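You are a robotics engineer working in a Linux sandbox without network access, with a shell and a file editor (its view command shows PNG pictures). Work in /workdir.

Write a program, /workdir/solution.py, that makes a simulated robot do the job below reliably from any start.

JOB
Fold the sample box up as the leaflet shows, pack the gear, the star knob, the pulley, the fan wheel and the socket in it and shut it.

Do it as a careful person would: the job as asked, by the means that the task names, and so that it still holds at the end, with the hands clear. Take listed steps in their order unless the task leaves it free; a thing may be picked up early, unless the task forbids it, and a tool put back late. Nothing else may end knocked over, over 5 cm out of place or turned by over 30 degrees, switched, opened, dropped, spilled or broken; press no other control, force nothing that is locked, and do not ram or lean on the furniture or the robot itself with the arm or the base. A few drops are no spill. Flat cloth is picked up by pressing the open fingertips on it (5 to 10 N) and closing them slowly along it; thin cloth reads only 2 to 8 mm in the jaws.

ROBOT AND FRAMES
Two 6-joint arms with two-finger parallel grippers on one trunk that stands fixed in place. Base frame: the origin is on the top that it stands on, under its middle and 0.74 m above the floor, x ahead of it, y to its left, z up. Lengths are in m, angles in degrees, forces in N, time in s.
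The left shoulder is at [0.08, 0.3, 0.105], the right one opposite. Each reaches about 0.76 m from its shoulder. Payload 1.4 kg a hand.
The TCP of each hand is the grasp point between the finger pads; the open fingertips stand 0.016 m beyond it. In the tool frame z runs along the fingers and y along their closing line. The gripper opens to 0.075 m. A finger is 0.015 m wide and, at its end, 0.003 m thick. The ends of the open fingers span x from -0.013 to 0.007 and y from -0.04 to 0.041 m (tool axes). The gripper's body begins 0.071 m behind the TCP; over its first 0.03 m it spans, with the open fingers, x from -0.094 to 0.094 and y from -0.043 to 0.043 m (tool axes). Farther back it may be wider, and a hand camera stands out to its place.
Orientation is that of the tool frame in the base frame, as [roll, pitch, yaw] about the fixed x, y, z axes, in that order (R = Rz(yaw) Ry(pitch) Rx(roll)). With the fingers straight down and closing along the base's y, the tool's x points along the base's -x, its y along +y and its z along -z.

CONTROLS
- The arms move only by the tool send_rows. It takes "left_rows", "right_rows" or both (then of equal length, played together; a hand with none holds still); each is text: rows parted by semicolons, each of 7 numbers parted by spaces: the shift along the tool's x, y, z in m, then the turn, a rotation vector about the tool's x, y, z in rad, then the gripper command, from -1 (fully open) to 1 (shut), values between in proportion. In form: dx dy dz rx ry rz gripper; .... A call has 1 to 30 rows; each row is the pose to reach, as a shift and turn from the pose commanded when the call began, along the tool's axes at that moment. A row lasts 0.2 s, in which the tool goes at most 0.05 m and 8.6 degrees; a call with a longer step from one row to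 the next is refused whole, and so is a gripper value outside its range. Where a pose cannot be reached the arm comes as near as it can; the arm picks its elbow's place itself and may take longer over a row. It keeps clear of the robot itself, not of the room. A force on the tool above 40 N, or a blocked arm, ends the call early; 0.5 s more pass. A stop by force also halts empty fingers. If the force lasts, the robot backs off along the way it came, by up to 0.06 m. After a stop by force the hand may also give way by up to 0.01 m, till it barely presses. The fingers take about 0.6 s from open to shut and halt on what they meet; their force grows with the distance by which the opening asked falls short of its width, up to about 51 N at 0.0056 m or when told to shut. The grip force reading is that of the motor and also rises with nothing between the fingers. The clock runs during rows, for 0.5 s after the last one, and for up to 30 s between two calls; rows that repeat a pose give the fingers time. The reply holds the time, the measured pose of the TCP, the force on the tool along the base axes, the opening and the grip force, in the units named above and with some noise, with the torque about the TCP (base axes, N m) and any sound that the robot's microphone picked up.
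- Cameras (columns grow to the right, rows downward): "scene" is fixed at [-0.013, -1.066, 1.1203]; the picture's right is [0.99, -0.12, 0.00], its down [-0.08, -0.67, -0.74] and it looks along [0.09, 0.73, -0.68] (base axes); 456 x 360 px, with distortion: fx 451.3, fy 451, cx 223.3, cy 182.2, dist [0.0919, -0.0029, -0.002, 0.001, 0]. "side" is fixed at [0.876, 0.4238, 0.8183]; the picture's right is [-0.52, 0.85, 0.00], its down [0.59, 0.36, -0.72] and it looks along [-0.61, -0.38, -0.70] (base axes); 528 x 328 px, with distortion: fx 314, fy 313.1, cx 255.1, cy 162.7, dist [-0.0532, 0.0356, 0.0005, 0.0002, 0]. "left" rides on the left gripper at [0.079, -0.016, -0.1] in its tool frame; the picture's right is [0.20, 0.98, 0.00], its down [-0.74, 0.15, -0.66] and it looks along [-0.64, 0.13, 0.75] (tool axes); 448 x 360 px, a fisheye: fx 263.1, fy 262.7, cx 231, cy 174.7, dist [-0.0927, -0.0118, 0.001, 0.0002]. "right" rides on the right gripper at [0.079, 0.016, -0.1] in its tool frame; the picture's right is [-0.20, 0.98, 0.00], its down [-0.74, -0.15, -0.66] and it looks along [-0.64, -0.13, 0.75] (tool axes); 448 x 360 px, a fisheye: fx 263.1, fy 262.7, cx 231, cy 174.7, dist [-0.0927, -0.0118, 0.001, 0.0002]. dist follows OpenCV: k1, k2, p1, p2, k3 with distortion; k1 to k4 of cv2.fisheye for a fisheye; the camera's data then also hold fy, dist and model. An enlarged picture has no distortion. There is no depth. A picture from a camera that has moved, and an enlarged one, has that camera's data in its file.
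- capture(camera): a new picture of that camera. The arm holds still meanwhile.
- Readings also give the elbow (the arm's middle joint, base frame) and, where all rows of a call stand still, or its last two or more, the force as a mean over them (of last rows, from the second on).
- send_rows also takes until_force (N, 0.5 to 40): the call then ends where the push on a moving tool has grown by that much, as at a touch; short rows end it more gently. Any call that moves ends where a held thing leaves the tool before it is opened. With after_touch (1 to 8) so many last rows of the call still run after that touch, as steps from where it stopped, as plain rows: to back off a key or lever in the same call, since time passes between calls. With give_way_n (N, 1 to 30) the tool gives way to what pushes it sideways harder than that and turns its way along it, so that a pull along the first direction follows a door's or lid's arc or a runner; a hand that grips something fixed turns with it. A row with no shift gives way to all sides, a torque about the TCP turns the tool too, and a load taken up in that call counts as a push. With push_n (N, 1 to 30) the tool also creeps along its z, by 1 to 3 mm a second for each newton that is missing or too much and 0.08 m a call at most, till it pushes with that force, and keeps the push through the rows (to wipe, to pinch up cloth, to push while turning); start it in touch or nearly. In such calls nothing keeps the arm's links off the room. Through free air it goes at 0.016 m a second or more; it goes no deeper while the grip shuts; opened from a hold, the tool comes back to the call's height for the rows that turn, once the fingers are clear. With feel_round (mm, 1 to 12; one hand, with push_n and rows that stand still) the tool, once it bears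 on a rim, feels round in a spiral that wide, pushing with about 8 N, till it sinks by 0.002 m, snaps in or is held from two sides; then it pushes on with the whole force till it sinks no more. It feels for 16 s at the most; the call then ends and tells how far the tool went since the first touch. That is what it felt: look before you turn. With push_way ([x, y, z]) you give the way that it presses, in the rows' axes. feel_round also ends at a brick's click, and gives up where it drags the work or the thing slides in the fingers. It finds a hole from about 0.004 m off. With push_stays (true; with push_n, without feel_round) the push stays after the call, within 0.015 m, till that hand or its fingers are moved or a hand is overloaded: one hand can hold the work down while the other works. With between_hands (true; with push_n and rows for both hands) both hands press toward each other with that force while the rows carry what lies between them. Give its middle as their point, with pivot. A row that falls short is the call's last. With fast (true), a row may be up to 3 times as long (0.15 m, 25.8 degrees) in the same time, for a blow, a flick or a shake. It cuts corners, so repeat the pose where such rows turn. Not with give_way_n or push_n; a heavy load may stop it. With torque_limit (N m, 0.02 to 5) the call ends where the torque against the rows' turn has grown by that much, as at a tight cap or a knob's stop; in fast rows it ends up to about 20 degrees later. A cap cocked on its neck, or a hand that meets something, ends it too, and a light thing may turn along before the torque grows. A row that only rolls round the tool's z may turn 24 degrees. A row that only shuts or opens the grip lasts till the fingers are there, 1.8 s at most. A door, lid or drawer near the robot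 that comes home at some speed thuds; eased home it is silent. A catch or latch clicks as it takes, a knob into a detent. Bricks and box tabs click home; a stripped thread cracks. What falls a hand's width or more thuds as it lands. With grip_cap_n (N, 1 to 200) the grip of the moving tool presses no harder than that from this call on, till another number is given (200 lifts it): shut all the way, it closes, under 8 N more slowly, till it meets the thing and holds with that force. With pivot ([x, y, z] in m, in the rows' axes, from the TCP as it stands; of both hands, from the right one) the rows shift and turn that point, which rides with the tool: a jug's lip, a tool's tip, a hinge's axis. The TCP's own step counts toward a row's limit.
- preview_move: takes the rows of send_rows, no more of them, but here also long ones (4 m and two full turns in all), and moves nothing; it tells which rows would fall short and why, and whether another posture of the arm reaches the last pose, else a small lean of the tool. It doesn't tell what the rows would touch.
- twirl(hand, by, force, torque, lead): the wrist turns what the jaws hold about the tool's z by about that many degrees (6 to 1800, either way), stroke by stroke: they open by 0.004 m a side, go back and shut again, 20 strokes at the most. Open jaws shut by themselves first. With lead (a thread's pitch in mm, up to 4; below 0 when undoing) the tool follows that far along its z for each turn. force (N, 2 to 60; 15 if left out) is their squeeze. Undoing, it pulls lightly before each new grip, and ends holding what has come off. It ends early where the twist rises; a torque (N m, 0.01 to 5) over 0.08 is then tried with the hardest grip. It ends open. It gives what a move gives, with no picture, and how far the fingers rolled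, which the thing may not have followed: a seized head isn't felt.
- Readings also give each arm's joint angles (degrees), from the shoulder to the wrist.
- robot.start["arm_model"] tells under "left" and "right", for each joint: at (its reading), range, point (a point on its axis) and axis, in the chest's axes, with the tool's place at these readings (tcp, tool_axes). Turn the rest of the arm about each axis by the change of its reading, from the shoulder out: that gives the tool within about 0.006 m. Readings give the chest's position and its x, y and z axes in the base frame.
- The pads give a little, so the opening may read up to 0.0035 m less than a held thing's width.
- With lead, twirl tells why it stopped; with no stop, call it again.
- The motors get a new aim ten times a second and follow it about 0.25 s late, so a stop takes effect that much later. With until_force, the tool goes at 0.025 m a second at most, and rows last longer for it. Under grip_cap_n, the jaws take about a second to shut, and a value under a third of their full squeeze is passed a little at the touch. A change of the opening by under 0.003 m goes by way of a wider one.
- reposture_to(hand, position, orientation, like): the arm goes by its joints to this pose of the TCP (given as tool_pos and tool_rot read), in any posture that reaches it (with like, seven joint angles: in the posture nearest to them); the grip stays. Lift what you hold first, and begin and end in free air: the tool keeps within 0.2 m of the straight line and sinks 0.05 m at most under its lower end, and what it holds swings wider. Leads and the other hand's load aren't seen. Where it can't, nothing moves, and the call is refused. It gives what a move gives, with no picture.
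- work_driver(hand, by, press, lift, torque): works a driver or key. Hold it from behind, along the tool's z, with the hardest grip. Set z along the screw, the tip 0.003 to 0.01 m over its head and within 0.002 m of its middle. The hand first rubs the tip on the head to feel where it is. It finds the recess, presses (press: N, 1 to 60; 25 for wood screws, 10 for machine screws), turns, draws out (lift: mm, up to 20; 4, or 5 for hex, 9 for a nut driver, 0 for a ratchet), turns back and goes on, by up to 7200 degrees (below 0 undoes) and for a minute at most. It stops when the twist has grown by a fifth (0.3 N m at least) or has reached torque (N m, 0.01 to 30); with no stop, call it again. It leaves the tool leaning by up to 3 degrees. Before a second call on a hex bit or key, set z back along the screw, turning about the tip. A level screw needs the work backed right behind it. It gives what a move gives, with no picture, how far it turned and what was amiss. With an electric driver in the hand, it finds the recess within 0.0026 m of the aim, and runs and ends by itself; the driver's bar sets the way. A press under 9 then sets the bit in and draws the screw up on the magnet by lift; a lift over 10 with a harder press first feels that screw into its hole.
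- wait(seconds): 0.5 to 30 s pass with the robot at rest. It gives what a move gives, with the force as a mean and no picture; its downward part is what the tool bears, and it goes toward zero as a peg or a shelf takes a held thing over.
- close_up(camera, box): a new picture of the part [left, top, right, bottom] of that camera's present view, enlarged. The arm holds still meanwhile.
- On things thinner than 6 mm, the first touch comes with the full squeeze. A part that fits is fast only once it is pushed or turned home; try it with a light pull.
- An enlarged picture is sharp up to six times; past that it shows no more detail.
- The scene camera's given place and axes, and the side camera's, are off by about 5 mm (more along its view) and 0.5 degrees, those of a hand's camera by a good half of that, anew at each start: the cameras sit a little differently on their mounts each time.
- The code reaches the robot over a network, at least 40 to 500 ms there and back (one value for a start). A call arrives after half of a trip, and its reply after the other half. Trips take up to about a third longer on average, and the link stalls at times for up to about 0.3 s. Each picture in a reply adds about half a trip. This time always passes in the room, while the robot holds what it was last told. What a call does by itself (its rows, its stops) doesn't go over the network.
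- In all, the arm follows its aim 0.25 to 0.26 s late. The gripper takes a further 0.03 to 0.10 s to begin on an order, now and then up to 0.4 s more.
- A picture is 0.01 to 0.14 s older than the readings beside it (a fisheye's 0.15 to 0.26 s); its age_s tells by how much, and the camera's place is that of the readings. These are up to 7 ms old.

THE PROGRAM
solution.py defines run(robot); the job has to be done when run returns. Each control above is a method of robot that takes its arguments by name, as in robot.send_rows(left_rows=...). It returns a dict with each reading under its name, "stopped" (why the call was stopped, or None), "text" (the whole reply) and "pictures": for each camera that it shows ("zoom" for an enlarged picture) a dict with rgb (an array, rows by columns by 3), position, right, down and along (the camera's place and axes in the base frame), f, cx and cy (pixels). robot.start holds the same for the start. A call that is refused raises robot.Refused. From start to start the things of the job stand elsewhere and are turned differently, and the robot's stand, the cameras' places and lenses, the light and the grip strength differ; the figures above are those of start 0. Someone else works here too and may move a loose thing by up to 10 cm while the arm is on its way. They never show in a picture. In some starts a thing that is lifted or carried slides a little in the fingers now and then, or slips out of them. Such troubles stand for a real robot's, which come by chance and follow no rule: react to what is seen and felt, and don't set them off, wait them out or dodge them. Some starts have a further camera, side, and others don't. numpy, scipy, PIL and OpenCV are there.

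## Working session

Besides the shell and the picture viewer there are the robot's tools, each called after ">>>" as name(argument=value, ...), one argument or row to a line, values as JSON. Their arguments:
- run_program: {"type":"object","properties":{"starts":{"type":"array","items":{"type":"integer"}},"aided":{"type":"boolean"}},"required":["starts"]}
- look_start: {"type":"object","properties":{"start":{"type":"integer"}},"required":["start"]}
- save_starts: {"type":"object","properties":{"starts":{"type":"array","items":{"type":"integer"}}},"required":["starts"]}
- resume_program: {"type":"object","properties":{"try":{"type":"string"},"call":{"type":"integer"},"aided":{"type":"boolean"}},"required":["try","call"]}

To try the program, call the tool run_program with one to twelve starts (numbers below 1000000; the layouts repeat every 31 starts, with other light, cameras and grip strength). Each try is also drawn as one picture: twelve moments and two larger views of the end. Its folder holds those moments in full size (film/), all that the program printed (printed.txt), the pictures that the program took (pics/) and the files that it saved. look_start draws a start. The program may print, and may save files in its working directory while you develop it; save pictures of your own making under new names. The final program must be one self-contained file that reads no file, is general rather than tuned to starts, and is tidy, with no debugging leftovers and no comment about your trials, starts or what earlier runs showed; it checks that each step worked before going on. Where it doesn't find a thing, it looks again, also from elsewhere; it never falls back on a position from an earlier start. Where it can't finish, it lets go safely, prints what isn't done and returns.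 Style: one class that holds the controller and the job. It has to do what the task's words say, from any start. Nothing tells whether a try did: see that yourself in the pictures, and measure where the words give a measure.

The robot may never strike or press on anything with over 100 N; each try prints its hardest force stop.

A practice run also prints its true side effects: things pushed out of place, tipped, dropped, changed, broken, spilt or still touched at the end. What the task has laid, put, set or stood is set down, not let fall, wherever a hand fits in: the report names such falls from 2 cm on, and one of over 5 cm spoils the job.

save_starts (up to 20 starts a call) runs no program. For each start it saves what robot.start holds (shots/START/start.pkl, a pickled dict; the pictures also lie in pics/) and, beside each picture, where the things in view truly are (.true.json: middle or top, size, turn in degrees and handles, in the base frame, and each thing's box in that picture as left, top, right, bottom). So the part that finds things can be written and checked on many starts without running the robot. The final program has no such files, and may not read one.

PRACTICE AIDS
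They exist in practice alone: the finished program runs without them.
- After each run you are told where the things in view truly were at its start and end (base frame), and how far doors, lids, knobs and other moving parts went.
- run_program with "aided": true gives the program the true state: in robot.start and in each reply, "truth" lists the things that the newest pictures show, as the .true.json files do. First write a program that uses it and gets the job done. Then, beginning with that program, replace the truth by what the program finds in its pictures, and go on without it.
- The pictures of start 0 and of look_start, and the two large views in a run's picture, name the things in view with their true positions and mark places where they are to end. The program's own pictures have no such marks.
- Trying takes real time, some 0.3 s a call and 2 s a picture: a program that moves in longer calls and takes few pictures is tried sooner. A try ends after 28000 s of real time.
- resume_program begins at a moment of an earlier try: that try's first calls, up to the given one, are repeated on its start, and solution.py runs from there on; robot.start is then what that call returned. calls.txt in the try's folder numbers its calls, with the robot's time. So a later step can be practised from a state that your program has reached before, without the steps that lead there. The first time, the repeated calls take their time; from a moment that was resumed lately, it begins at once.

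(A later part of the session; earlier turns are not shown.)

```bash
cd /workdir; cat src/d_look.py
```

```text
    # ------------------------------------------------------------ looking

    def camera(self, name):
        return self.eye(name, self.joints(name) if name in HANDS else None, self.arms, self.mounts)

    @staticmethod
    def eye(camera, q, arms, mounts):
        return mounts[camera] if q is None else forward(arms[camera], q) @ mounts[camera]

    def view_of(self, camera, picture):
        balls = [FIXED_BALLS]
        for hand in HANDS:
            arm = np.c_[self.bulk(hand)[0], RADII + 3]
            balls.append(arm if hand != camera else arm[(BALLS[:, 0] < 3) | (BALLS[:, 3] > -90)])
            for side in (1, -1):
                finger = (FINGER_BALLS[:, :3] + self.width(hand) / 2 * Y) * (1, side, 1)
                balls.append(np.c_[apply(forward(self.arms[hand], self.joints(hand)), finger), FINGER_BALLS[:, 3]])
        return make_view(picture, self.camera(camera), self.greys[camera], np.vstack(balls))

    def shoot(self, camera, points=None):
        """A new view. That of a fixed camera is enlarged around the points, if there are any."""
        if camera in HANDS or points is None:
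            return self.view_of(camera, self.call('capture', camera=camera)['pictures'][camera])
        lens = self.lenses[camera]
        size = np.array(lens['rgb'].shape[1::-1])
        uv = pixels(View(lens, self.mounts[camera], *[None] * 4), points)
        half = size / 2 * np.clip(((np.ptp(uv, axis=0) + 14) / size).max(), 1 / 6, 1)
        middle = np.clip((uv.min(0) + uv.max(0)) / 2, half, size - half)
        frame = [int(round(n)) for n in (*middle - half, *middle + half)]
        return self.view_of(camera, self.call('close_up', camera=camera, box=frame)['pictures']['zoom'])

    def corners(self):
        return np.vstack([apply(T, p.outline) for T, p in zip(placed(self.box, self.folds), PANELS.values())])

    def box_views(self, zoom=True):
        """Views of the box from the fixed cameras and from the hands that face it. An arm that presses is bent."""
        corners = self.corners()
        facing = [hand for hand in HANDS if not self.aim[hand].force.any()
                  and (unit(apply(inv(self.camera(hand)), corners))[:, 2] > 0.75).mean() > 0.12]
        return [self.shoot(camera, corners if zoom else None) for camera in self.fixed + facing]

    def slack(self):
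        """How far each fold may differ from what is believed."""
        slack = {name: 0.1 if abs(angle) < 3 or name in self.locked else 3 for name, angle in self.folds.items()}
        if self.folds['floor'] > 3:
            slack['back wall'] = 0.1
        return slack

    def best_fit(self, views, guesses):
        fits = [fit_box(views, guess, self.folds, self.slack(), (16, 10, 6, 4, 3)) for guess in guesses]
        return max(fits, key=lambda fit: fit[2])

    def survey(self):
        """Finds the flat blank and calibrates on it, then finds the table's edge, the board and the parts."""
        for attempt in range(3):
            views = [self.look_at(WORK_MIDDLE + y * Y, 400) for y in (-120, 120) if attempt]
            self.with_both(self.park)
            self.box = find_blank(views + [self.shoot(camera) for camera in self.fixed])
            shots = self.photograph_blank()
            if self.calibrate(shots):
                break
        else:
            raise Trouble('the flat box was not found')
        views = [view._replace(pose=self.eye(camera, q, self.arms, self.mounts)) for camera, q, view in shots]
        self.outward, self.edge = find_table_edge(views, self.box)
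        self.board = find_board(views)
        if self.board is None:
            raise Trouble('the board with the parts was not found')
        middle = np.r_[self.board.mean(0), BOARD_HEIGHT]
        views = [self.look_at(middle)] + [self.shoot(camera, np.c_[self.board, np.zeros(4)]) for camera in self.fixed]
        self.board = find_board(views)
        self.parts = {name: find_part(views, name, middle, 150, 2)[0] for name in SPOTS}

    def viewpoint(self, hand, target, lean, slant, roll, distance):
        """The hand's pose that shows a point past the fingers."""
        out = unit((target - FOOT[hand]) * (1, 1, 0))
        R = tool((0, 0, 0), out * lean + cross(Z, out) * slant * SIGN[hand] - Z, -out)[:3, :3] @ spin(2, np.radians(roll * SIGN[hand]))
        return pose(R, target - R @ (np.array([79, 0, -116]) + unit((-0.36, 0, 0.93)) * distance))

    def look_at(self, target, distance=320):
        """A view of a point of the base frame from the hand that gets there best."""
        options = [Option(lean / 3 + abs(roll) / 300 + np.linalg.norm(target - FOOT[hand]) / 1000, hand,
                          [Way(inv(self.box) @ self.viewpoint(hand, target, lean, 0, roll, distance), OPEN)], None)
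                   for hand, lean, roll in product(HANDS, (0, 0.25, 0.5, 0.8), (0, 45, -45, 90, -90))]
        option = self.alone(options, [self.obstacles()], {}).work
        self.let_go()
        self.clear_away(OTHER[option.hand], option)
        self.approach(option.hand, option.ways[0])
        return self.shoot(option.hand)

    def photograph_blank(self):
        """Shots (camera, its arm's joint angles, view) of the flat blank from postures that differ widely."""
        shots = []
        for hand in HANDS:
            goals = [self.viewpoint(hand, apply(self.box, (0, y, 0)), *posture) for y, *posture in product(
                (-40, 40), (0, 0.3, 0.6, 0.9), (-0.6, -0.3, 0, 0.3, 0.6), range(-100, 101, 40), (230, 270, 320))]
            q = inverse(self.arms[hand], np.array(goals))
            q = q[(self.comfort(hand, q, OPEN, self.obstacles()) > 0.5) & (np.array(goals)[:, 2, 3] > 55)]
            heights = forward(self.arms[hand], q)[:, 2, 3]
            chosen = [self.joints(hand)]
            for _ in range(8 if len(q) else 0):
                chosen.append(q[(cdist(q, chosen).min(1) - heights / 200).argmax()])
            for posture in sorted(chosen[1:], key=lambda q: q[5]):
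                if self.route(hand, posture, OPEN):
                    self.travel(hand, forward(self.arms[hand], posture), OPEN)
                    shots.append((hand, self.joints(hand), self.shoot(hand)))
            self.park(hand)
        around = np.vstack([self.corners() + 40 * heading(a) for a in (0, 90, 180, 270)])
        return shots + [(camera, None, self.shoot(camera, points)) for camera in self.fixed for points in (around, None)]

    def sightings(self, shots):
        """Where the shots show the blank and the fingers: (camera, joint angles, thing, its pose in the camera, weights)."""
        def weights(information, *least):
            spread = inv(information + np.diag(np.repeat([1e-3, 10], 3))) + np.diag(np.repeat(least, 3) ** 2)
            return np.linalg.cholesky(inv(spread)).T

        sightings = []
        for camera, q, view in shots:
            guesses = likely_poses([view], self.folds, self.box[:3, 3], 64, bearing(self.box[:, 0]) + np.arange(-9, 10, 3))
            fits = [fit_outline(view, blank_edges, guess, (16, 12, 9, 6, 4, 3, 3)) for guess in guesses[:2] + [self.box]]
            blank, information, count = max(fits, key=lambda fit: fit[2])
            if count > 35:
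                sightings.append((camera, q, 'blank', inv(view.pose) @ blank, weights(information / 4, 0.6, 0.003 if camera in HANDS else 0.015)))
        for hand in HANDS:
            views = [view for camera, _, view in shots if camera == hand]
            if views:
                light = np.max([cv2.GaussianBlur(np.float32(view.picture['rgb']).mean(-1), (0, 0), 0.6) for view in views], 0)
                view = views[0]._replace(pose=self.mounts[hand], card=-light / np.median(light))
                fingers, information, count = fit_outline(view, finger_edges, np.eye(4), (7, 5, 3, 2, 2))
                if count > 28:
                    sightings.append((hand, np.zeros(6), 'fingers', inv(view.pose) @ fingers, weights(information * 2, 0.3, 0.002)))
        return sightings

    def calibrate(self, shots):
        """Fits the arms, the cameras' mounts and the blank's pose to the shots, if they agree.

        An arm's joints have offsets, and its foot is shifted and tilted; the errors about cancel at its first posture.
        """
        sightings, cameras = self.sightings(shots), list(self.mounts)
        doubt = np.concatenate([[0.005, 0.012, 0.01, 0.06, 0.04, 0.06, 15, 8, 8, 0.006, 0.005, 0.002] * 2, [20, 20, 3]]
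                               + [np.array([5, 5, 9, 0.009, 0.009, 0.009]) * (0.4 if camera in HANDS else 1) for camera in cameras])

        def unpack(x):
            arms = {hand: Arm(SIGN[hand], NOMINAL[hand].foot @ nudge(v[6:] + FOOT_TILT), v[:6])
                    for hand, v in zip(HANDS, x[:24].reshape(2, 12))}
            mounts = {camera: self.mounts[camera] @ nudge(v) for camera, v in zip(cameras, x[27:].reshape(-1, 6))}
            return arms, self.box @ flat_pose(*x[24:27]), mounts

        def misses(scaled):
            arms, box, mounts = unpack(scaled * doubt)
            rows = [scaled] + [((forward(arms[hand], q) - forward(NOMINAL[hand], q)) @ TIP_TO_TCP)[:3, 3] / 2
                               for hand, q in self.first_postures.items()]
            for camera, q, thing, sighted, weights in sightings:
                miss = inv(self.eye(camera, q, arms, mounts) @ sighted) @ box if thing == 'blank' else inv(mounts[camera] @ sighted)
                rows.append(weights @ np.r_[miss[:3, 3], to_rotvec(miss[:3, :3])])
            return np.concatenate(rows)

        fit = least_squares(misses, np.zeros(len(doubt)), loss='soft_l1', f_scale=3, max_nfev=12)
        fit = least_squares(misses, fit.x, loss='cauchy', f_scale=2.5, max_nfev=12)
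        misfits = np.linalg.norm(fit.fun[len(doubt) + 6:].reshape(-1, 6), axis=1)
        agreeing = [sighting[0] for sighting, misfit in zip(sightings, misfits) if misfit < 7]
        self.note(f'calibration {len(shots)} {misfits} prior {np.linalg.norm(fit.x):.1f} {np.abs(fit.x).max():.1f}')
        if min(agreeing.count(hand) for hand in HANDS) < 4 or len(agreeing) < 0.7 * len(sightings) or np.abs(fit.x).max() > 7:
            return False
        self.arms, self.box, self.mounts = unpack(fit.x * doubt)
        for hand in HANDS:
            self.aim[hand] = self.aim[hand]._replace(pose=forward(self.arms[hand], inverse(NOMINAL[hand], self.commanded[hand])))
        return True

    def understand(self, views, outcomes):
        """Fits the box to the views and tells how well. Its folds are one of the outcomes, most likely the first."""
        unsure, expected = outcomes[0] if outcomes else {}, self.folds
        movers = [name for name, swings in zip(NAMES, SWINGS[:, np.isin(NAMES, list(unsure))]) if swings.any()]

        def likelihood(outcome):
            surprise = max(abs(outcome[name] - angle) for name, angle in unsure.items())
            return evidence(views, box, {**folds, **outcome}, movers) - min(6, surprise / 3)

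        for _ in range(3):
            box, folds, _ = fit_box(views, self.box, self.folds, {**self.slack(), **dict.fromkeys(unsure, 0.1)})
            self.folds = {**expected, **max(outcomes, key=likelihood)} if unsure else expected
            before = self.box
            self.box, self.folds, share = fit_box(views, box, self.folds, self.slack(), (4, 3, 3))
            if apart(before, self.box)[0] < 5:
                break
        return share

    def look(self, outcomes=()):
        """Updates the box's pose and folds from new pictures. If it is not where it was, it is searched for."""
        before = self.box, self.folds
        for attempt in range(3):
            if self.understand(self.box_views(), outcomes) > 0.5:
                return
            self.box, self.folds = before
            if attempt:
                self.with_both(self.park)
            views = self.box_views(zoom=False)
            yaws = bearing(self.box[:, 0]) + np.arange(-60, 61, 4)
            self.box = self.best_fit(views, likely_poses(views, self.folds, self.box[:3, 3], 140, yaws))[0]
        raise Trouble('the box is not seen as it should be')
```

```bash
cd /workdir; cat src/e_fold.py
```

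```text
    # ------------------------------------------------------------ folding
    # A step first yields its plan, without moving. Resumed with the hands in place, it does the work.

    def prise(self, name):
        """Lifts a flat panel's edge: one finger presses the card down, the other one nips the edge and rolls up."""
        p = PANELS[name]
        across = cross(p.out, Z)

        def jaws(roll, width, side, along, press=0, shut=False):
            anchor = p.hinge + across * along + p.out * (reach_of(name) - 70) + Z * CARD / 2
            middle = anchor + (p.out * cos(roll) + Z * sin(roll)) * width / 2
            return Way(tool(middle, p.out * sin(roll) - Z * cos(roll), side * across), 0 if shut else width, -press * Z)

        def raised(way, height):
            return way._replace(pose=shifted(way.pose, height * Z))

        options = [Option((28 - top) / 20 + abs(along) / 200, hand,
                          [raised(jaws(0, OPEN, side, along), HOVER), jaws(-3, OPEN, side, along), jaws(top, OPEN, side, along)],
                          (side, along, top))
                   for hand, side, along, top in product(HANDS, (1, -1), (0, 25, -25), (28, 22))]
        plan = self.alone(options, [self.obstacles(family(name))], {name: 23.0})
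        yield plan._replace(mishaps=[{name: angle} for angle in range(0, 34, 3)])
        hand, (side, along, top) = plan.work.hand, plan.work.choice
        self.follow(hand, [raised(jaws(-3.5, OPEN, side, along), 8)])
        for roll, press, shrink in [(13, 20, 3)] + [(top, 28, 9)] * 3:
            self.follow(hand, [raised(jaws(-3.5, OPEN, side, along), 3)], dwell=0)
            self.follow(hand, [raised(jaws(-3.5, OPEN, side, along), 1), raised(jaws(-3.5, OPEN, side, along, 20), 1)], speed=5, dwell=0)
            self.aim[hand] = self.aim[hand]._replace(width=0)
            self.follow(hand, [raised(jaws(-3.3, 70, side, along, 20, True), 0.6)], dwell=4, grip_cap_n=11 if roll == top else 13)
            width = self.width(hand)
            self.follow(hand, [jaws(roll / 2, width - shrink / 3, side, along, press, True),
                               jaws(roll, width - shrink, side, along, press, True)], turn=4, dwell=0)
            self.note(f'nip {width:.1f} {self.width(hand):.1f} {self.reading[hand + "_grasp_force"]}')
            held, slack = self.reading[f'{hand}_grasp_force'] > 3, min(self.width(hand) + 7, OPEN)
            self.aim[hand] = self.aim[hand]._replace(width=slack)
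            self.follow(hand, [jaws(roll, slack, side, along, press), raised(jaws(roll, slack, side, along), 3)]
                        + [raised(jaws(roll, OPEN, side, along), 4)] * 2, dwell=0)
            if roll == top and held:
                break
        self.follow(hand, [raised(jaws(top / 2, OPEN, side, along), 30), plan.work.ways[0]], grip_cap_n=200)

    def push_over(self, name, top, seconds):
        """Folds a lifted panel past upright with one fingertip, so that it stays up when let go."""
        p = PANELS[name]
        across, far, start = cross(p.out, Z), reach_of(name), self.folds[name]
        overlap = np.clip(far * sin(start) - 4, 4, 10)

        def finger(angle, side, lean, slant, along, gap=0, load=1):
            def ray(a):
                return p.out * cos(a) + Z * sin(a)
            contact = max(angle, 99 - lean)
            spot = p.hinge + far * ray(angle) + CARD / 2 * ray(angle - 90) - overlap * ray(contact) + (2 + gap) * ray(contact - 90)
            force = crease_moment(name, max(angle, 90)) / (far - overlap) * ray(max(angle, 90) + 90)
            fingers = -ray(90 - lean) * cos(slant) + across * sin(slant)
            return Way(tool(spot + across * along, fingers, side * across), 0, load * force)

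        def above(way):
            return Way(shifted(way.pose, (HOVER - way.pose[2, 3]) * Z))

        options = []
        for grasp in product((1, -1), (12, 24, 2), (0, 18, -18), (0, 22, -22)):
            first = finger(start, *grasp, 10)
            cost = abs(grasp[1] - 12) / 100 + abs(grasp[2]) / 120 + abs(grasp[3]) / 300
            options += [Option(cost, hand, [above(first), first, finger(80, *grasp), finger(top, *grasp)], grasp) for hand in HANDS]
        middle = np.array([0, 195 if p.parent == 'lid' else 0, 0])
        spots = [(middle - p.out * back + across * along)[:2] for back, along in ((40, 0), (40, 30), (40, -30), (20, 35), (20, -35))]
        rest = sprung_back(top)
        result = {**dict.fromkeys(family(name), -6.0), name: rest}
        plan = self.with_holder(options, [self.obstacles(family(name))], result, spots, [{name: 90}, {name: top}])
        yield plan
        hand, grasp = plan.work.hand, plan.work.choice
        self.follow(hand, [finger(start, *grasp, 10, 0)], dwell=0)
        self.follow(hand, [finger(start, *grasp, 0, 0)] + [finger(a, *grasp) for a in np.linspace(start, 95, 9)])
        load = self.trim(hand)
        if top > 95:
            self.follow(hand, [finger(a, *grasp, 0, load) for a in np.linspace(95, top, 9)[1:]])
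            self.trim(hand)
        self.note('over', hand)
        self.call('wait', seconds=seconds)
        self.follow(hand, [finger(a, *grasp, 3, 0) for a in np.linspace(top, rest - 20, 6)] + [above(finger(rest - 20, *grasp, 8))])

    def stand_up(self, name, top, seconds):
        return self.prise(name) if self.folds[name] < LIFTED else self.push_over(name, top, seconds)

    def fold_ear(self, name, top, seconds=3):
        """Swings an ear inward, past square, with the edge of the shut fingers."""
        p = PANELS[name]
        swing = np.sign(p.hinge[0] * p.hinge[1])
        start, free, poses = self.folds[name] - 6, sprung_back(top) - 12, {}

        def finger(angle, turn, share, lead, slant, gap=0, load=1):
            if angle not in poses:
                side = self.folds[p.parent] - 7 * sin(min(angle, 90))
                poses[angle] = panel_poses({**self.folds, p.parent: side, name: angle})[name]
            inward = poses[angle][:3, 2]
            lean = np.interp(angle, [45, 115], [lead, 0])
            T = tool((0, 0, 0), -np.sign(p.hinge[0]) * X * sin(lean) + Y * sin(slant) - Z, heading(turn + swing * share * angle))
            thickness = (apply(T, FINGER_CORNERS) @ inward).max()
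            spot = apply(poses[angle], p.hinge * (0.89, 1, 1) + 38 * p.out - (CARD / 2 + thickness + gap) * Z)
            return Way(shifted(T, spot), 0, load * inward * crease_moment(name, angle) / 38)

        def above(way):
            return Way(shifted(way.pose, (HOVER + 8 - way.pose[2, 3]) * Z))

        options = []
        for grasp in product(range(0, 360, 30), (0, 0.5, 1), (28, 18), (0, 15, -15)):
            ways = [finger(start, *grasp, 12)] + [finger(max(a, start), *grasp) for a in (30, 60, min(top - 20, 100), top)]
            blunt = sum(max(0, -way.pose[:3, 0] @ unit(way.force)) * weight for way, weight in zip(ways, (3, 3, 2, 1, 1)))
            cost = blunt / 12 + (28 - grasp[2]) / 40 + abs(grasp[3]) / 100
            options += [Option(cost, hand, [above(ways[0])] + ways + [above(finger(free, *grasp, 5))], grasp) for hand in HANDS]
        spots = ((45, 35), (45, 55), (20, 50), (50, 20)) if 'front' in name else ((50, 105), (50, 140), (20, 150), (50, 180))
        spots = [(-np.sign(p.hinge[0]) * x, y) for x, y in spots]
        plan = self.with_holder(options, [self.obstacles([name])], {name: sprung_back(top + 6)}, spots, [{name: 100}])
        yield plan
        hand, grasp = plan.work.hand, plan.work.choice
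        poses.clear()
        self.follow(hand, [finger(start, *grasp, 12, 0)] + [finger(a, *grasp) for a in np.linspace(start, top, 16)])
        self.note('over', hand)
        self.call('wait', seconds=seconds)
        self.follow(hand, [finger(a, *grasp, 3, 0) for a in np.linspace(top, free, 6)] + [above(finger(free, *grasp, 5))])

    def slide(self, goal):
        """Takes the box by a wall that stands, lowers the tray if it is tilted and slides it to a pose on the table."""
        walls = [name for name in ('left side', 'right side', 'front wall') if self.folds[name] > 65]
        move, tilt, level = inv(self.box) @ goal, self.folds['floor'], {'floor': 0.0}

        def floor(angle):
            return panel_poses({**self.folds, 'floor': angle})['floor']

        options = []
        for name, along, side, slant, hand in product(walls, (0, 30, -30), (1, -1), (0, 15, -15, 30, -30), HANDS):
            p = PANELS[name]
            across = cross(p.out, Z)
            middle = p.hinge + across * along + 22 * Z + p.out * (33 * cos(self.folds[name]) - 3.3 * (name == 'front wall'))
            grasp = tool(middle, across * sin(slant) - Z * cos(slant), side * across)
            over = grasp @ pose(p=-55 * Z)
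            ways = [Way(T, 36) for T in (floor(tilt) @ over, floor(tilt) @ grasp, grasp, move @ grasp, move @ over)]
            options.append(Option(abs(along) / 300 + abs(slant) / 100, hand, ways, (name, along, side, slant)))
        tray = family('left side') + family('right side') + family('front wall')
        scenes = [self.obstacles(tray + ['floor'])] * 2 + [self.obstacles(tray, level), self.obstacles(tray, level, move)]
        plan = self.alone(options, scenes, {})
        yield plan
        hand, grasp, tilt = plan.work.hand, plan.work.ways[2].pose, self.folds['floor']
        self.park(OTHER[hand])
        self.follow(hand, [plan.work.ways[0], Way(floor(tilt) @ grasp, 36)])
        self.grip(hand, 0, 25)
        self.note('pinch', hand)
        if self.width(hand) < 0.7:
            raise Trouble('the wall was missed')
        lowering = [Way(floor(angle) @ grasp) for angle in np.arange(tilt, 0, -6)]
        there = inv(self.box) @ goal @ grasp
        self.follow(hand, lowering + [Way(shifted(grasp, 3 * Z)), Way(shifted(there, 3 * Z)), Way(there)], speed=14, turn=4)
        self.parts, self.box, self.folds['floor'] = self.parts_with_box_at(goal), goal, 0.0
        self.grip(hand, 36, dwell=1)
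        self.follow(hand, [Way(grasp @ pose(p=-55 * Z), 36)])

    def at_front(self, route, result):
        """The plan for work on the front wall, with the floor held down. route(side, slant, along) gives the ways."""
        options = []
        for grasp in product((1, -1), (0, 15, 30, 40, -15, -30, -40), self.overhanging(-101, (0, 20, -20, 45, -45))):
            options += [Option(abs(grasp[1]) / 150 + abs(grasp[2]) / 200, hand, route(*grasp), grasp) for hand in HANDS]
        scene = self.obstacles(family('front wall') + ['left front ear', 'right front ear'])
        return self.with_holder(options, [scene], result, [(0, 50), (35, 50), (-35, 50)], [], leans=(15, 30, 42))

    def crease_front(self, top=118):
        """Takes the overhanging inner wall between the jaws and bends it up, so that it will roll over later."""
        def bending(lean, hook, *grasp, spare=0):
            inner = np.array([0, -114, 3.5 + spare])
            width = max(9, (inner - PANELS['wall top'].hinge - 48.8 * ray(hook)) @ leaning(90, lean + 90) + 1.5 + spare)
            return astride(inner, lean, width, (spare == 0) * (2.5 * sin(hook) * Y - 4 * Z), *grasp)

        def route(*grasp):
            fork, loose = bending(50, 0, *grasp, spare=7), bending(20, 58, *grasp, spare=4)
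            bend = [bending(*stage, *grasp) for stage in ((50, 0), (35, 30), (15, 60), (0, 84), (-15, 104), (90 - top, top))]
            return [moved(fork, 50 * Z - 62 * Y), moved(fork, -62 * Y), fork, *bend,
                    bending(0, 84, *grasp, spare=2), loose, moved(loose, 70 * ray(60))]

        plan = self.at_front(route, {'wall top': 55.0, 'inner wall': 3.0})
        yield plan
        hand, ways = plan.work.hand, plan.work.ways
        self.follow(hand, ways[1:3], grip_cap_n=25)
        self.follow(hand, ways[3:-3], speed=8)
        self.note('bend', hand)
        self.follow(hand, ways[-3:])

    def raise_front(self):
        """Pushes the overhanging front wall up against the ears."""
        def lifting(wall, *grasp, gap=0):
            contact = max(wall, 45)
            inner = PANELS['front wall'].hinge + 45.2 * ray(wall) - 9 * ray(contact) + (4 + gap) * ray(contact - 90)
            return astride(inner, 45, 0, 5.5 * (gap == 0) * ray(contact + 90), *grasp)

        def route(*grasp):
            near, free = lifting(0, *grasp, gap=10), lifting(42, *grasp, gap=8)
            return ([moved(near, (0, y, z)) for y, z in ((-65, 65), (-55, 25), (-18, 0), (0, 0))]
                    + [lifting(wall, *grasp) for wall in np.linspace(0, 96, 8)] + [free, moved(free, 30 * Z - 45 * Y)])

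        plan = self.at_front(route, {'front wall': 48.0})
        yield plan
        hand, ways = plan.work.hand, plan.work.ways
        self.follow(hand, ways[1:4])
        self.follow(hand, ways[4:-2], speed=8)
        self.trim(hand, 2)
        self.note('lift', hand)
        self.follow(hand, ways[-2:], speed=12)

    def roll_front(self, width=33):
        """One finger holds the front wall upright while the other one rolls the inner wall over. Then its tabs are pressed home."""
        rolled = self.folds['wall top'] + self.folds['inner wall'] > 150

        def jaws(y, z, lean, push, press, *grasp):
            return astride(np.array([0, y, z]) + leaning(90, lean + 90) * width, lean, width, push * Y - press * Z, *grasp)

        def route(*grasp):
            stages = [(-142, 54, 45, 0, 0), (-130, 40, 45, 0, 0), (-98, 38, 45, 1.5, 0.5), (-81.5, 37.5, 45, 2.5, 1), (-83.5, 37.5, 30, 1, 2),
                      (-85, 37.5, 15, 0.5, 3), (-86.5, 37.5, 4, 0, 4), (-87, 34, 0, 0, 5), (-86.5, 30, 0, 0.5, 5), (-84, 25, 0, 1, 5)]
            return [jaws(*stage, *grasp) for stage in ([(-89, 70, 0, 0, 0), (-89, 30, 0, 0, 0)] if rolled else stages) + [(-80, 14, 0, 2, 3), (-79, 7, 0, 0, 0)]]

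        plan = self.at_front(route, dict.fromkeys(TRAY, 90.0))
        unrolled = [{'front wall': wall, 'wall top': top, 'inner wall': inner}
                    for wall, top, inner in product((35, 45, 55), (45, 55), (5, 20, 35, 50))]
        yield plan._replace(mishaps=unrolled + [{**plan.result, 'wall top': 72.0, 'inner wall': 106.0}])
        hand, ways, (side, slant, along), clicks = plan.work.hand, plan.work.ways, plan.work.choice, self.clicks
        if not rolled:
            self.follow(hand, ways[1:4], speed=8, grip_cap_n=25)
            self.trim(hand, 2)
            self.note('upright', hand)
            for way in ways[4:-2]:
                self.follow(hand, [way], speed=5, turn=4)
                self.note('roll', hand)
                if self.tip(hand)[2, 3] > way.pose[2, 3] + 7:
                    raise Trouble('the inner wall is caught on the ears')
        self.follow(hand, ways[-3:], speed=6)
        self.note('down', hand)
        pinch = shifted(ways[-1].pose, -9 * Y)
        for force in (8, 6, 12):
            self.follow(hand, [Way(pinch)], dwell=5, grip_cap_n=50)
            self.note('shut', hand)
            self.grip(hand, 0, force)
            self.note('eased', hand)
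            self.follow(hand, [Way(shifted(pinch, -2 * Z), 0, -(8 + force) * Z)], dwell=3)
            self.note('dragged', hand)
            self.follow(hand, [Way(pinch)], dwell=0)
            self.grip(hand, 30)
            if self.clicks > clicks:
                break
            self.follow(hand, [Way(shifted(pinch, 3 * Z), 30)])
        for x in (along, 35, -35):
            press = astride(np.array([0, -72, 48]), 0, 0, -22 * Z, side, slant, x)
            hover = Way(shifted(press.pose, 16 * Z))
            self.follow(hand, [hover._replace(width=self.aim[hand].width), hover, hover])
            self.follow(hand, [Way(press.pose), press], speed=4, dwell=3)
            self.note('press', hand)
            self.follow(hand, [Way(press.pose), Way(shifted(press.pose, 35 * Z))])
            if self.clicks >= clicks + 2:
                self.locked = set(TRAY)
                return
        raise Trouble('the tabs have not clicked home')

    def fold_back(self, top=92):
        """Holds the back wall down and swings the overhanging tray up against it. The tray stays tilted."""
        def tilted(angle):
            return {'floor': angle, 'back wall': angle}

        def finger(angle, lean, side, slant, along, gap=0):
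            contact = max(angle, 90 - lean)
            spot = PANELS['floor'].hinge + 154.5 * ray(angle) - 16 * ray(contact) + (4 + gap) * ray(contact - 90) + along * X
            push = 2.0 * (gap == 0) * ray(contact + 90)
            return Way(tool(spot, leaning(90, lean) * cos(slant) + X * sin(slant), side * X), 0, push)

        options = []
        for grasp in product((62, 52), (1, -1), (0, 15, 30, 42, -15, -30, -42), self.overhanging(-38, (0, 25, -25, 60, -60))):
            first = finger(0, *grasp, 10)
            ways = [Way(shifted(first.pose, 45 * Z - 45 * Y)), first] + [finger(a, *grasp) for a in (30, 60, top)]
            cost = (62 - grasp[0]) / 50 + abs(grasp[2]) / 150 + abs(grasp[3]) / 200
            options += [Option(cost, hand, ways, grasp) for hand in HANDS]
        tray = [name for name in PANELS if name not in family('back wall')]
        plan = self.with_holder(options, [self.obstacles(tray)], tilted(40.0), [(0, 110)], [tilted(70), tilted(top)],
                                leans=(20, 32, 44), towards=(180, 160, 200, 140, 220, 120, 240))
        yield plan
        hand, grasp = plan.work.hand, plan.work.choice
        self.follow(hand, [Way(shifted(plan.work.ways[1].pose, -30 * Y)), Way(plan.work.ways[1].pose)])
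        for angles in ((0, 10, 20, 30), (40, 50, 60), (70, 80, top)):
            self.follow(hand, [finger(a, *grasp) for a in angles], speed=14)
            self.note('lift', hand)
        self.call('wait', seconds=4)
        last = finger(35, *grasp, 10)
        self.follow(hand, [finger(a, *grasp, 1) for a in np.linspace(top, 42, 6)] + [last, Way(last.pose @ pose(p=-45 * Z))], speed=14)

    def shut_lid(self):
        """One hand holds the front wall down while the other one pushes the lid over; then the first one tucks the flap in."""
        back, lid, flap = (self.folds[name] for name in ('back wall', 'lid', 'lid flap'))

        def on(name, y, gap, *angles):
            T = panel_poses({**self.folds, **lid_folds(*angles)})[name]
            return apply(T, (0, y, -gap)), T[:3, 2]

        def pushing(back, lid, y, width, load, *grasp, gap=0):
            spot, inward = on('lid' if y > 120 else 'back wall', y, 2.5 + gap, back, lid, flap)
            return astride(spot + leaning(90, 30) * width, -60, width, load * inward, *grasp)

        def clasping(lid, push, *grasp):
            wall = np.array([0, 78.3, 33])
            span = wall - on('lid', 158, 0.5, 90, lid, flap)[0]
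            return astride(wall, np.degrees(np.arctan2(span[2], span[1])), np.linalg.norm(span), -push * Y - 4.5 * sin(lid) * Z, *grasp)

        def tucking(slope, flap, load, *grasp, gap=0):
            spot, inward = on('lid flap', 288.5, 0.5 + gap, 88, slope - 88, flap)
            return astride(spot + leaning(90, 130) * 30, 40, 30, load * (inward - 0.3 * Z), *grasp)

        fresh = lid < 25
        rising = [(back + t * ((80 if fresh else 90) - back), lid + 6 * t * fresh) for t in np.linspace(0, 1, 5)]
        clasps = [max(angle, min(lid, 68)) for angle in (40, 54, 68)]
        stages = [rising[0], rising[0], rising[2], rising[4], (88, lid), (90, clasps[0]), (90, 68)]

        def rear_route(*grasp):
            y, load = (240, 1) if fresh else (114, 5)
            first = pushing(back, lid, y, 0, 0, *grasp, gap=15)
            rise = [pushing(*stage, y, 0, load * k / 4, *grasp) for k, stage in enumerate(rising)]
            over = [pushing(84, lid + 6, 200, 0, 1.5, *grasp), pushing(88, lid + 8, 162, 45, 2.4, *grasp)] if fresh else rise[-1:]
            return [Way(first.pose @ pose(p=-40 * Z)), first], rise, over + [clasping(angle, 5, *grasp) for angle in clasps]

        def front_route(*grasp):
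            hold = astride(np.array([0, -72.5, 49.5]), 45, 0, -16 * Z, *grasp)
            around = [Way(shifted(hold.pose, d)) for d in (4 * Z, 6 * Z - 45 * Y, 70 * Z - 45 * Y)]
            return [Way(shifted(hold.pose, 30 * Z)), hold], around, astride(np.array([0, -52, 48]), 25, 0, -4 * Z, *grasp)

        rears, fronts = [], []
        for hand, grasp in product(HANDS, product((1, -1), (0, 15, 30, 42, -15, -30, -42), (0, 25, -25))):
            cost = abs(grasp[1]) / 150 + abs(grasp[2]) / 200
            start, rise, over = rear_route(*grasp)
            rears.append(Option(cost, hand, start + rise[2::2] + over[-4:-2] + over[-1:], grasp))
            start, around, press = front_route(*grasp)
            fronts.append(Option(cost, hand, start + [around[-1], tucking(166, 105, 0, *grasp), press], grasp))
        touched = ['lid', 'back wall', 'lid flap', 'front wall', 'wall top', 'inner wall', 'left front ear', 'right front ear']
        plan = self.paired(self.rate(rears, [self.obstacles(touched, lid_folds(*stage, flap)) for stage in stages]),
                           self.rate(fronts, [self.obstacles(touched)]), lid_folds(88.0, 92.0, 88.0))
        yield plan._replace(mishaps=AJAR + [lid_folds(*angles, flap) for angles in product(range(45, 86, 8), range(0, 76, 8))])
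        rear, front = plan.work, plan.hold
        (_, hold), around, press = front_route(*front.choice)
        start, rise, over = rear_route(*rear.choice)
        self.follow(rear.hand, start[1:] + rise, speed=14)
        self.note('rise', rear.hand)
        for way in over + [clasping(68, 0, *rear.choice)]:
            self.follow(rear.hand, [way], speed=10)
        self.note('relax', rear.hand)
        self.holder = None
        self.follow(front.hand, [Way(hold.pose)] + around, speed=14)
        self.folds.update(lid_folds(89.0, max(lid, 65.0), flap))
        self.look([lid_folds(89.0, max(lid, 65.0), flap)] + AJAR)
        for attempt in range(3):
            slope, bend = self.folds['back wall'] + self.folds['lid'], self.folds['lid flap']
            if slope > 167 and bend > 75:
                break
            if attempt == 2 or attempt and slope > 160 and bend < 72:
                raise Trouble('the flap has not gone in')
            leant = 45 * (cos(self.folds['back wall']) - cos(88)) * Y
            self.follow(front.hand, [moved(tucking(slope, bend, 0, *front.choice, gap=gap), leant) for gap in (22, 0)], speed=12)
            self.note('touch', front.hand)
            for stage in ((slope + 1, max(bend, 78), 2), ((slope + 158) / 2, 98, 3.6), (158, 110, 4.2), (161, 112, 4.2), (165, 110, 4), (169, 106, 3.5)):
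                yielded = (self.tip(rear.hand) - self.aimed(rear.hand).pose)[1, 3]
                self.follow(front.hand, [moved(tucking(*stage, *front.choice), np.clip(yielded, 0, 14) * Y)], speed=8)
                self.note(f'tuck {yielded:.1f}', front.hand)
            self.follow(front.hand, [Way(self.aimed(front.hand).pose @ pose(p=-30 * Z), 30), around[-1]])
            self.note('free', front.hand)
            self.folds.update(lid_folds(86.0, 83.0, 91.0))
            self.look([lid_folds(86.0, 83.0, 91.0)] + AJAR)
        self.follow(front.hand, [Way(shifted(press.pose, 45 * Z))])
        self.follow(front.hand, [press], speed=5, dwell=3, until_force=14)
        self.note('press', front.hand)
        self.follow(rear.hand, [Way(self.aimed(rear.hand).pose @ pose(p=-60 * Z), 48)])
        self.follow(front.hand, [Way(shifted(press.pose, 50 * Z))], speed=8)
```

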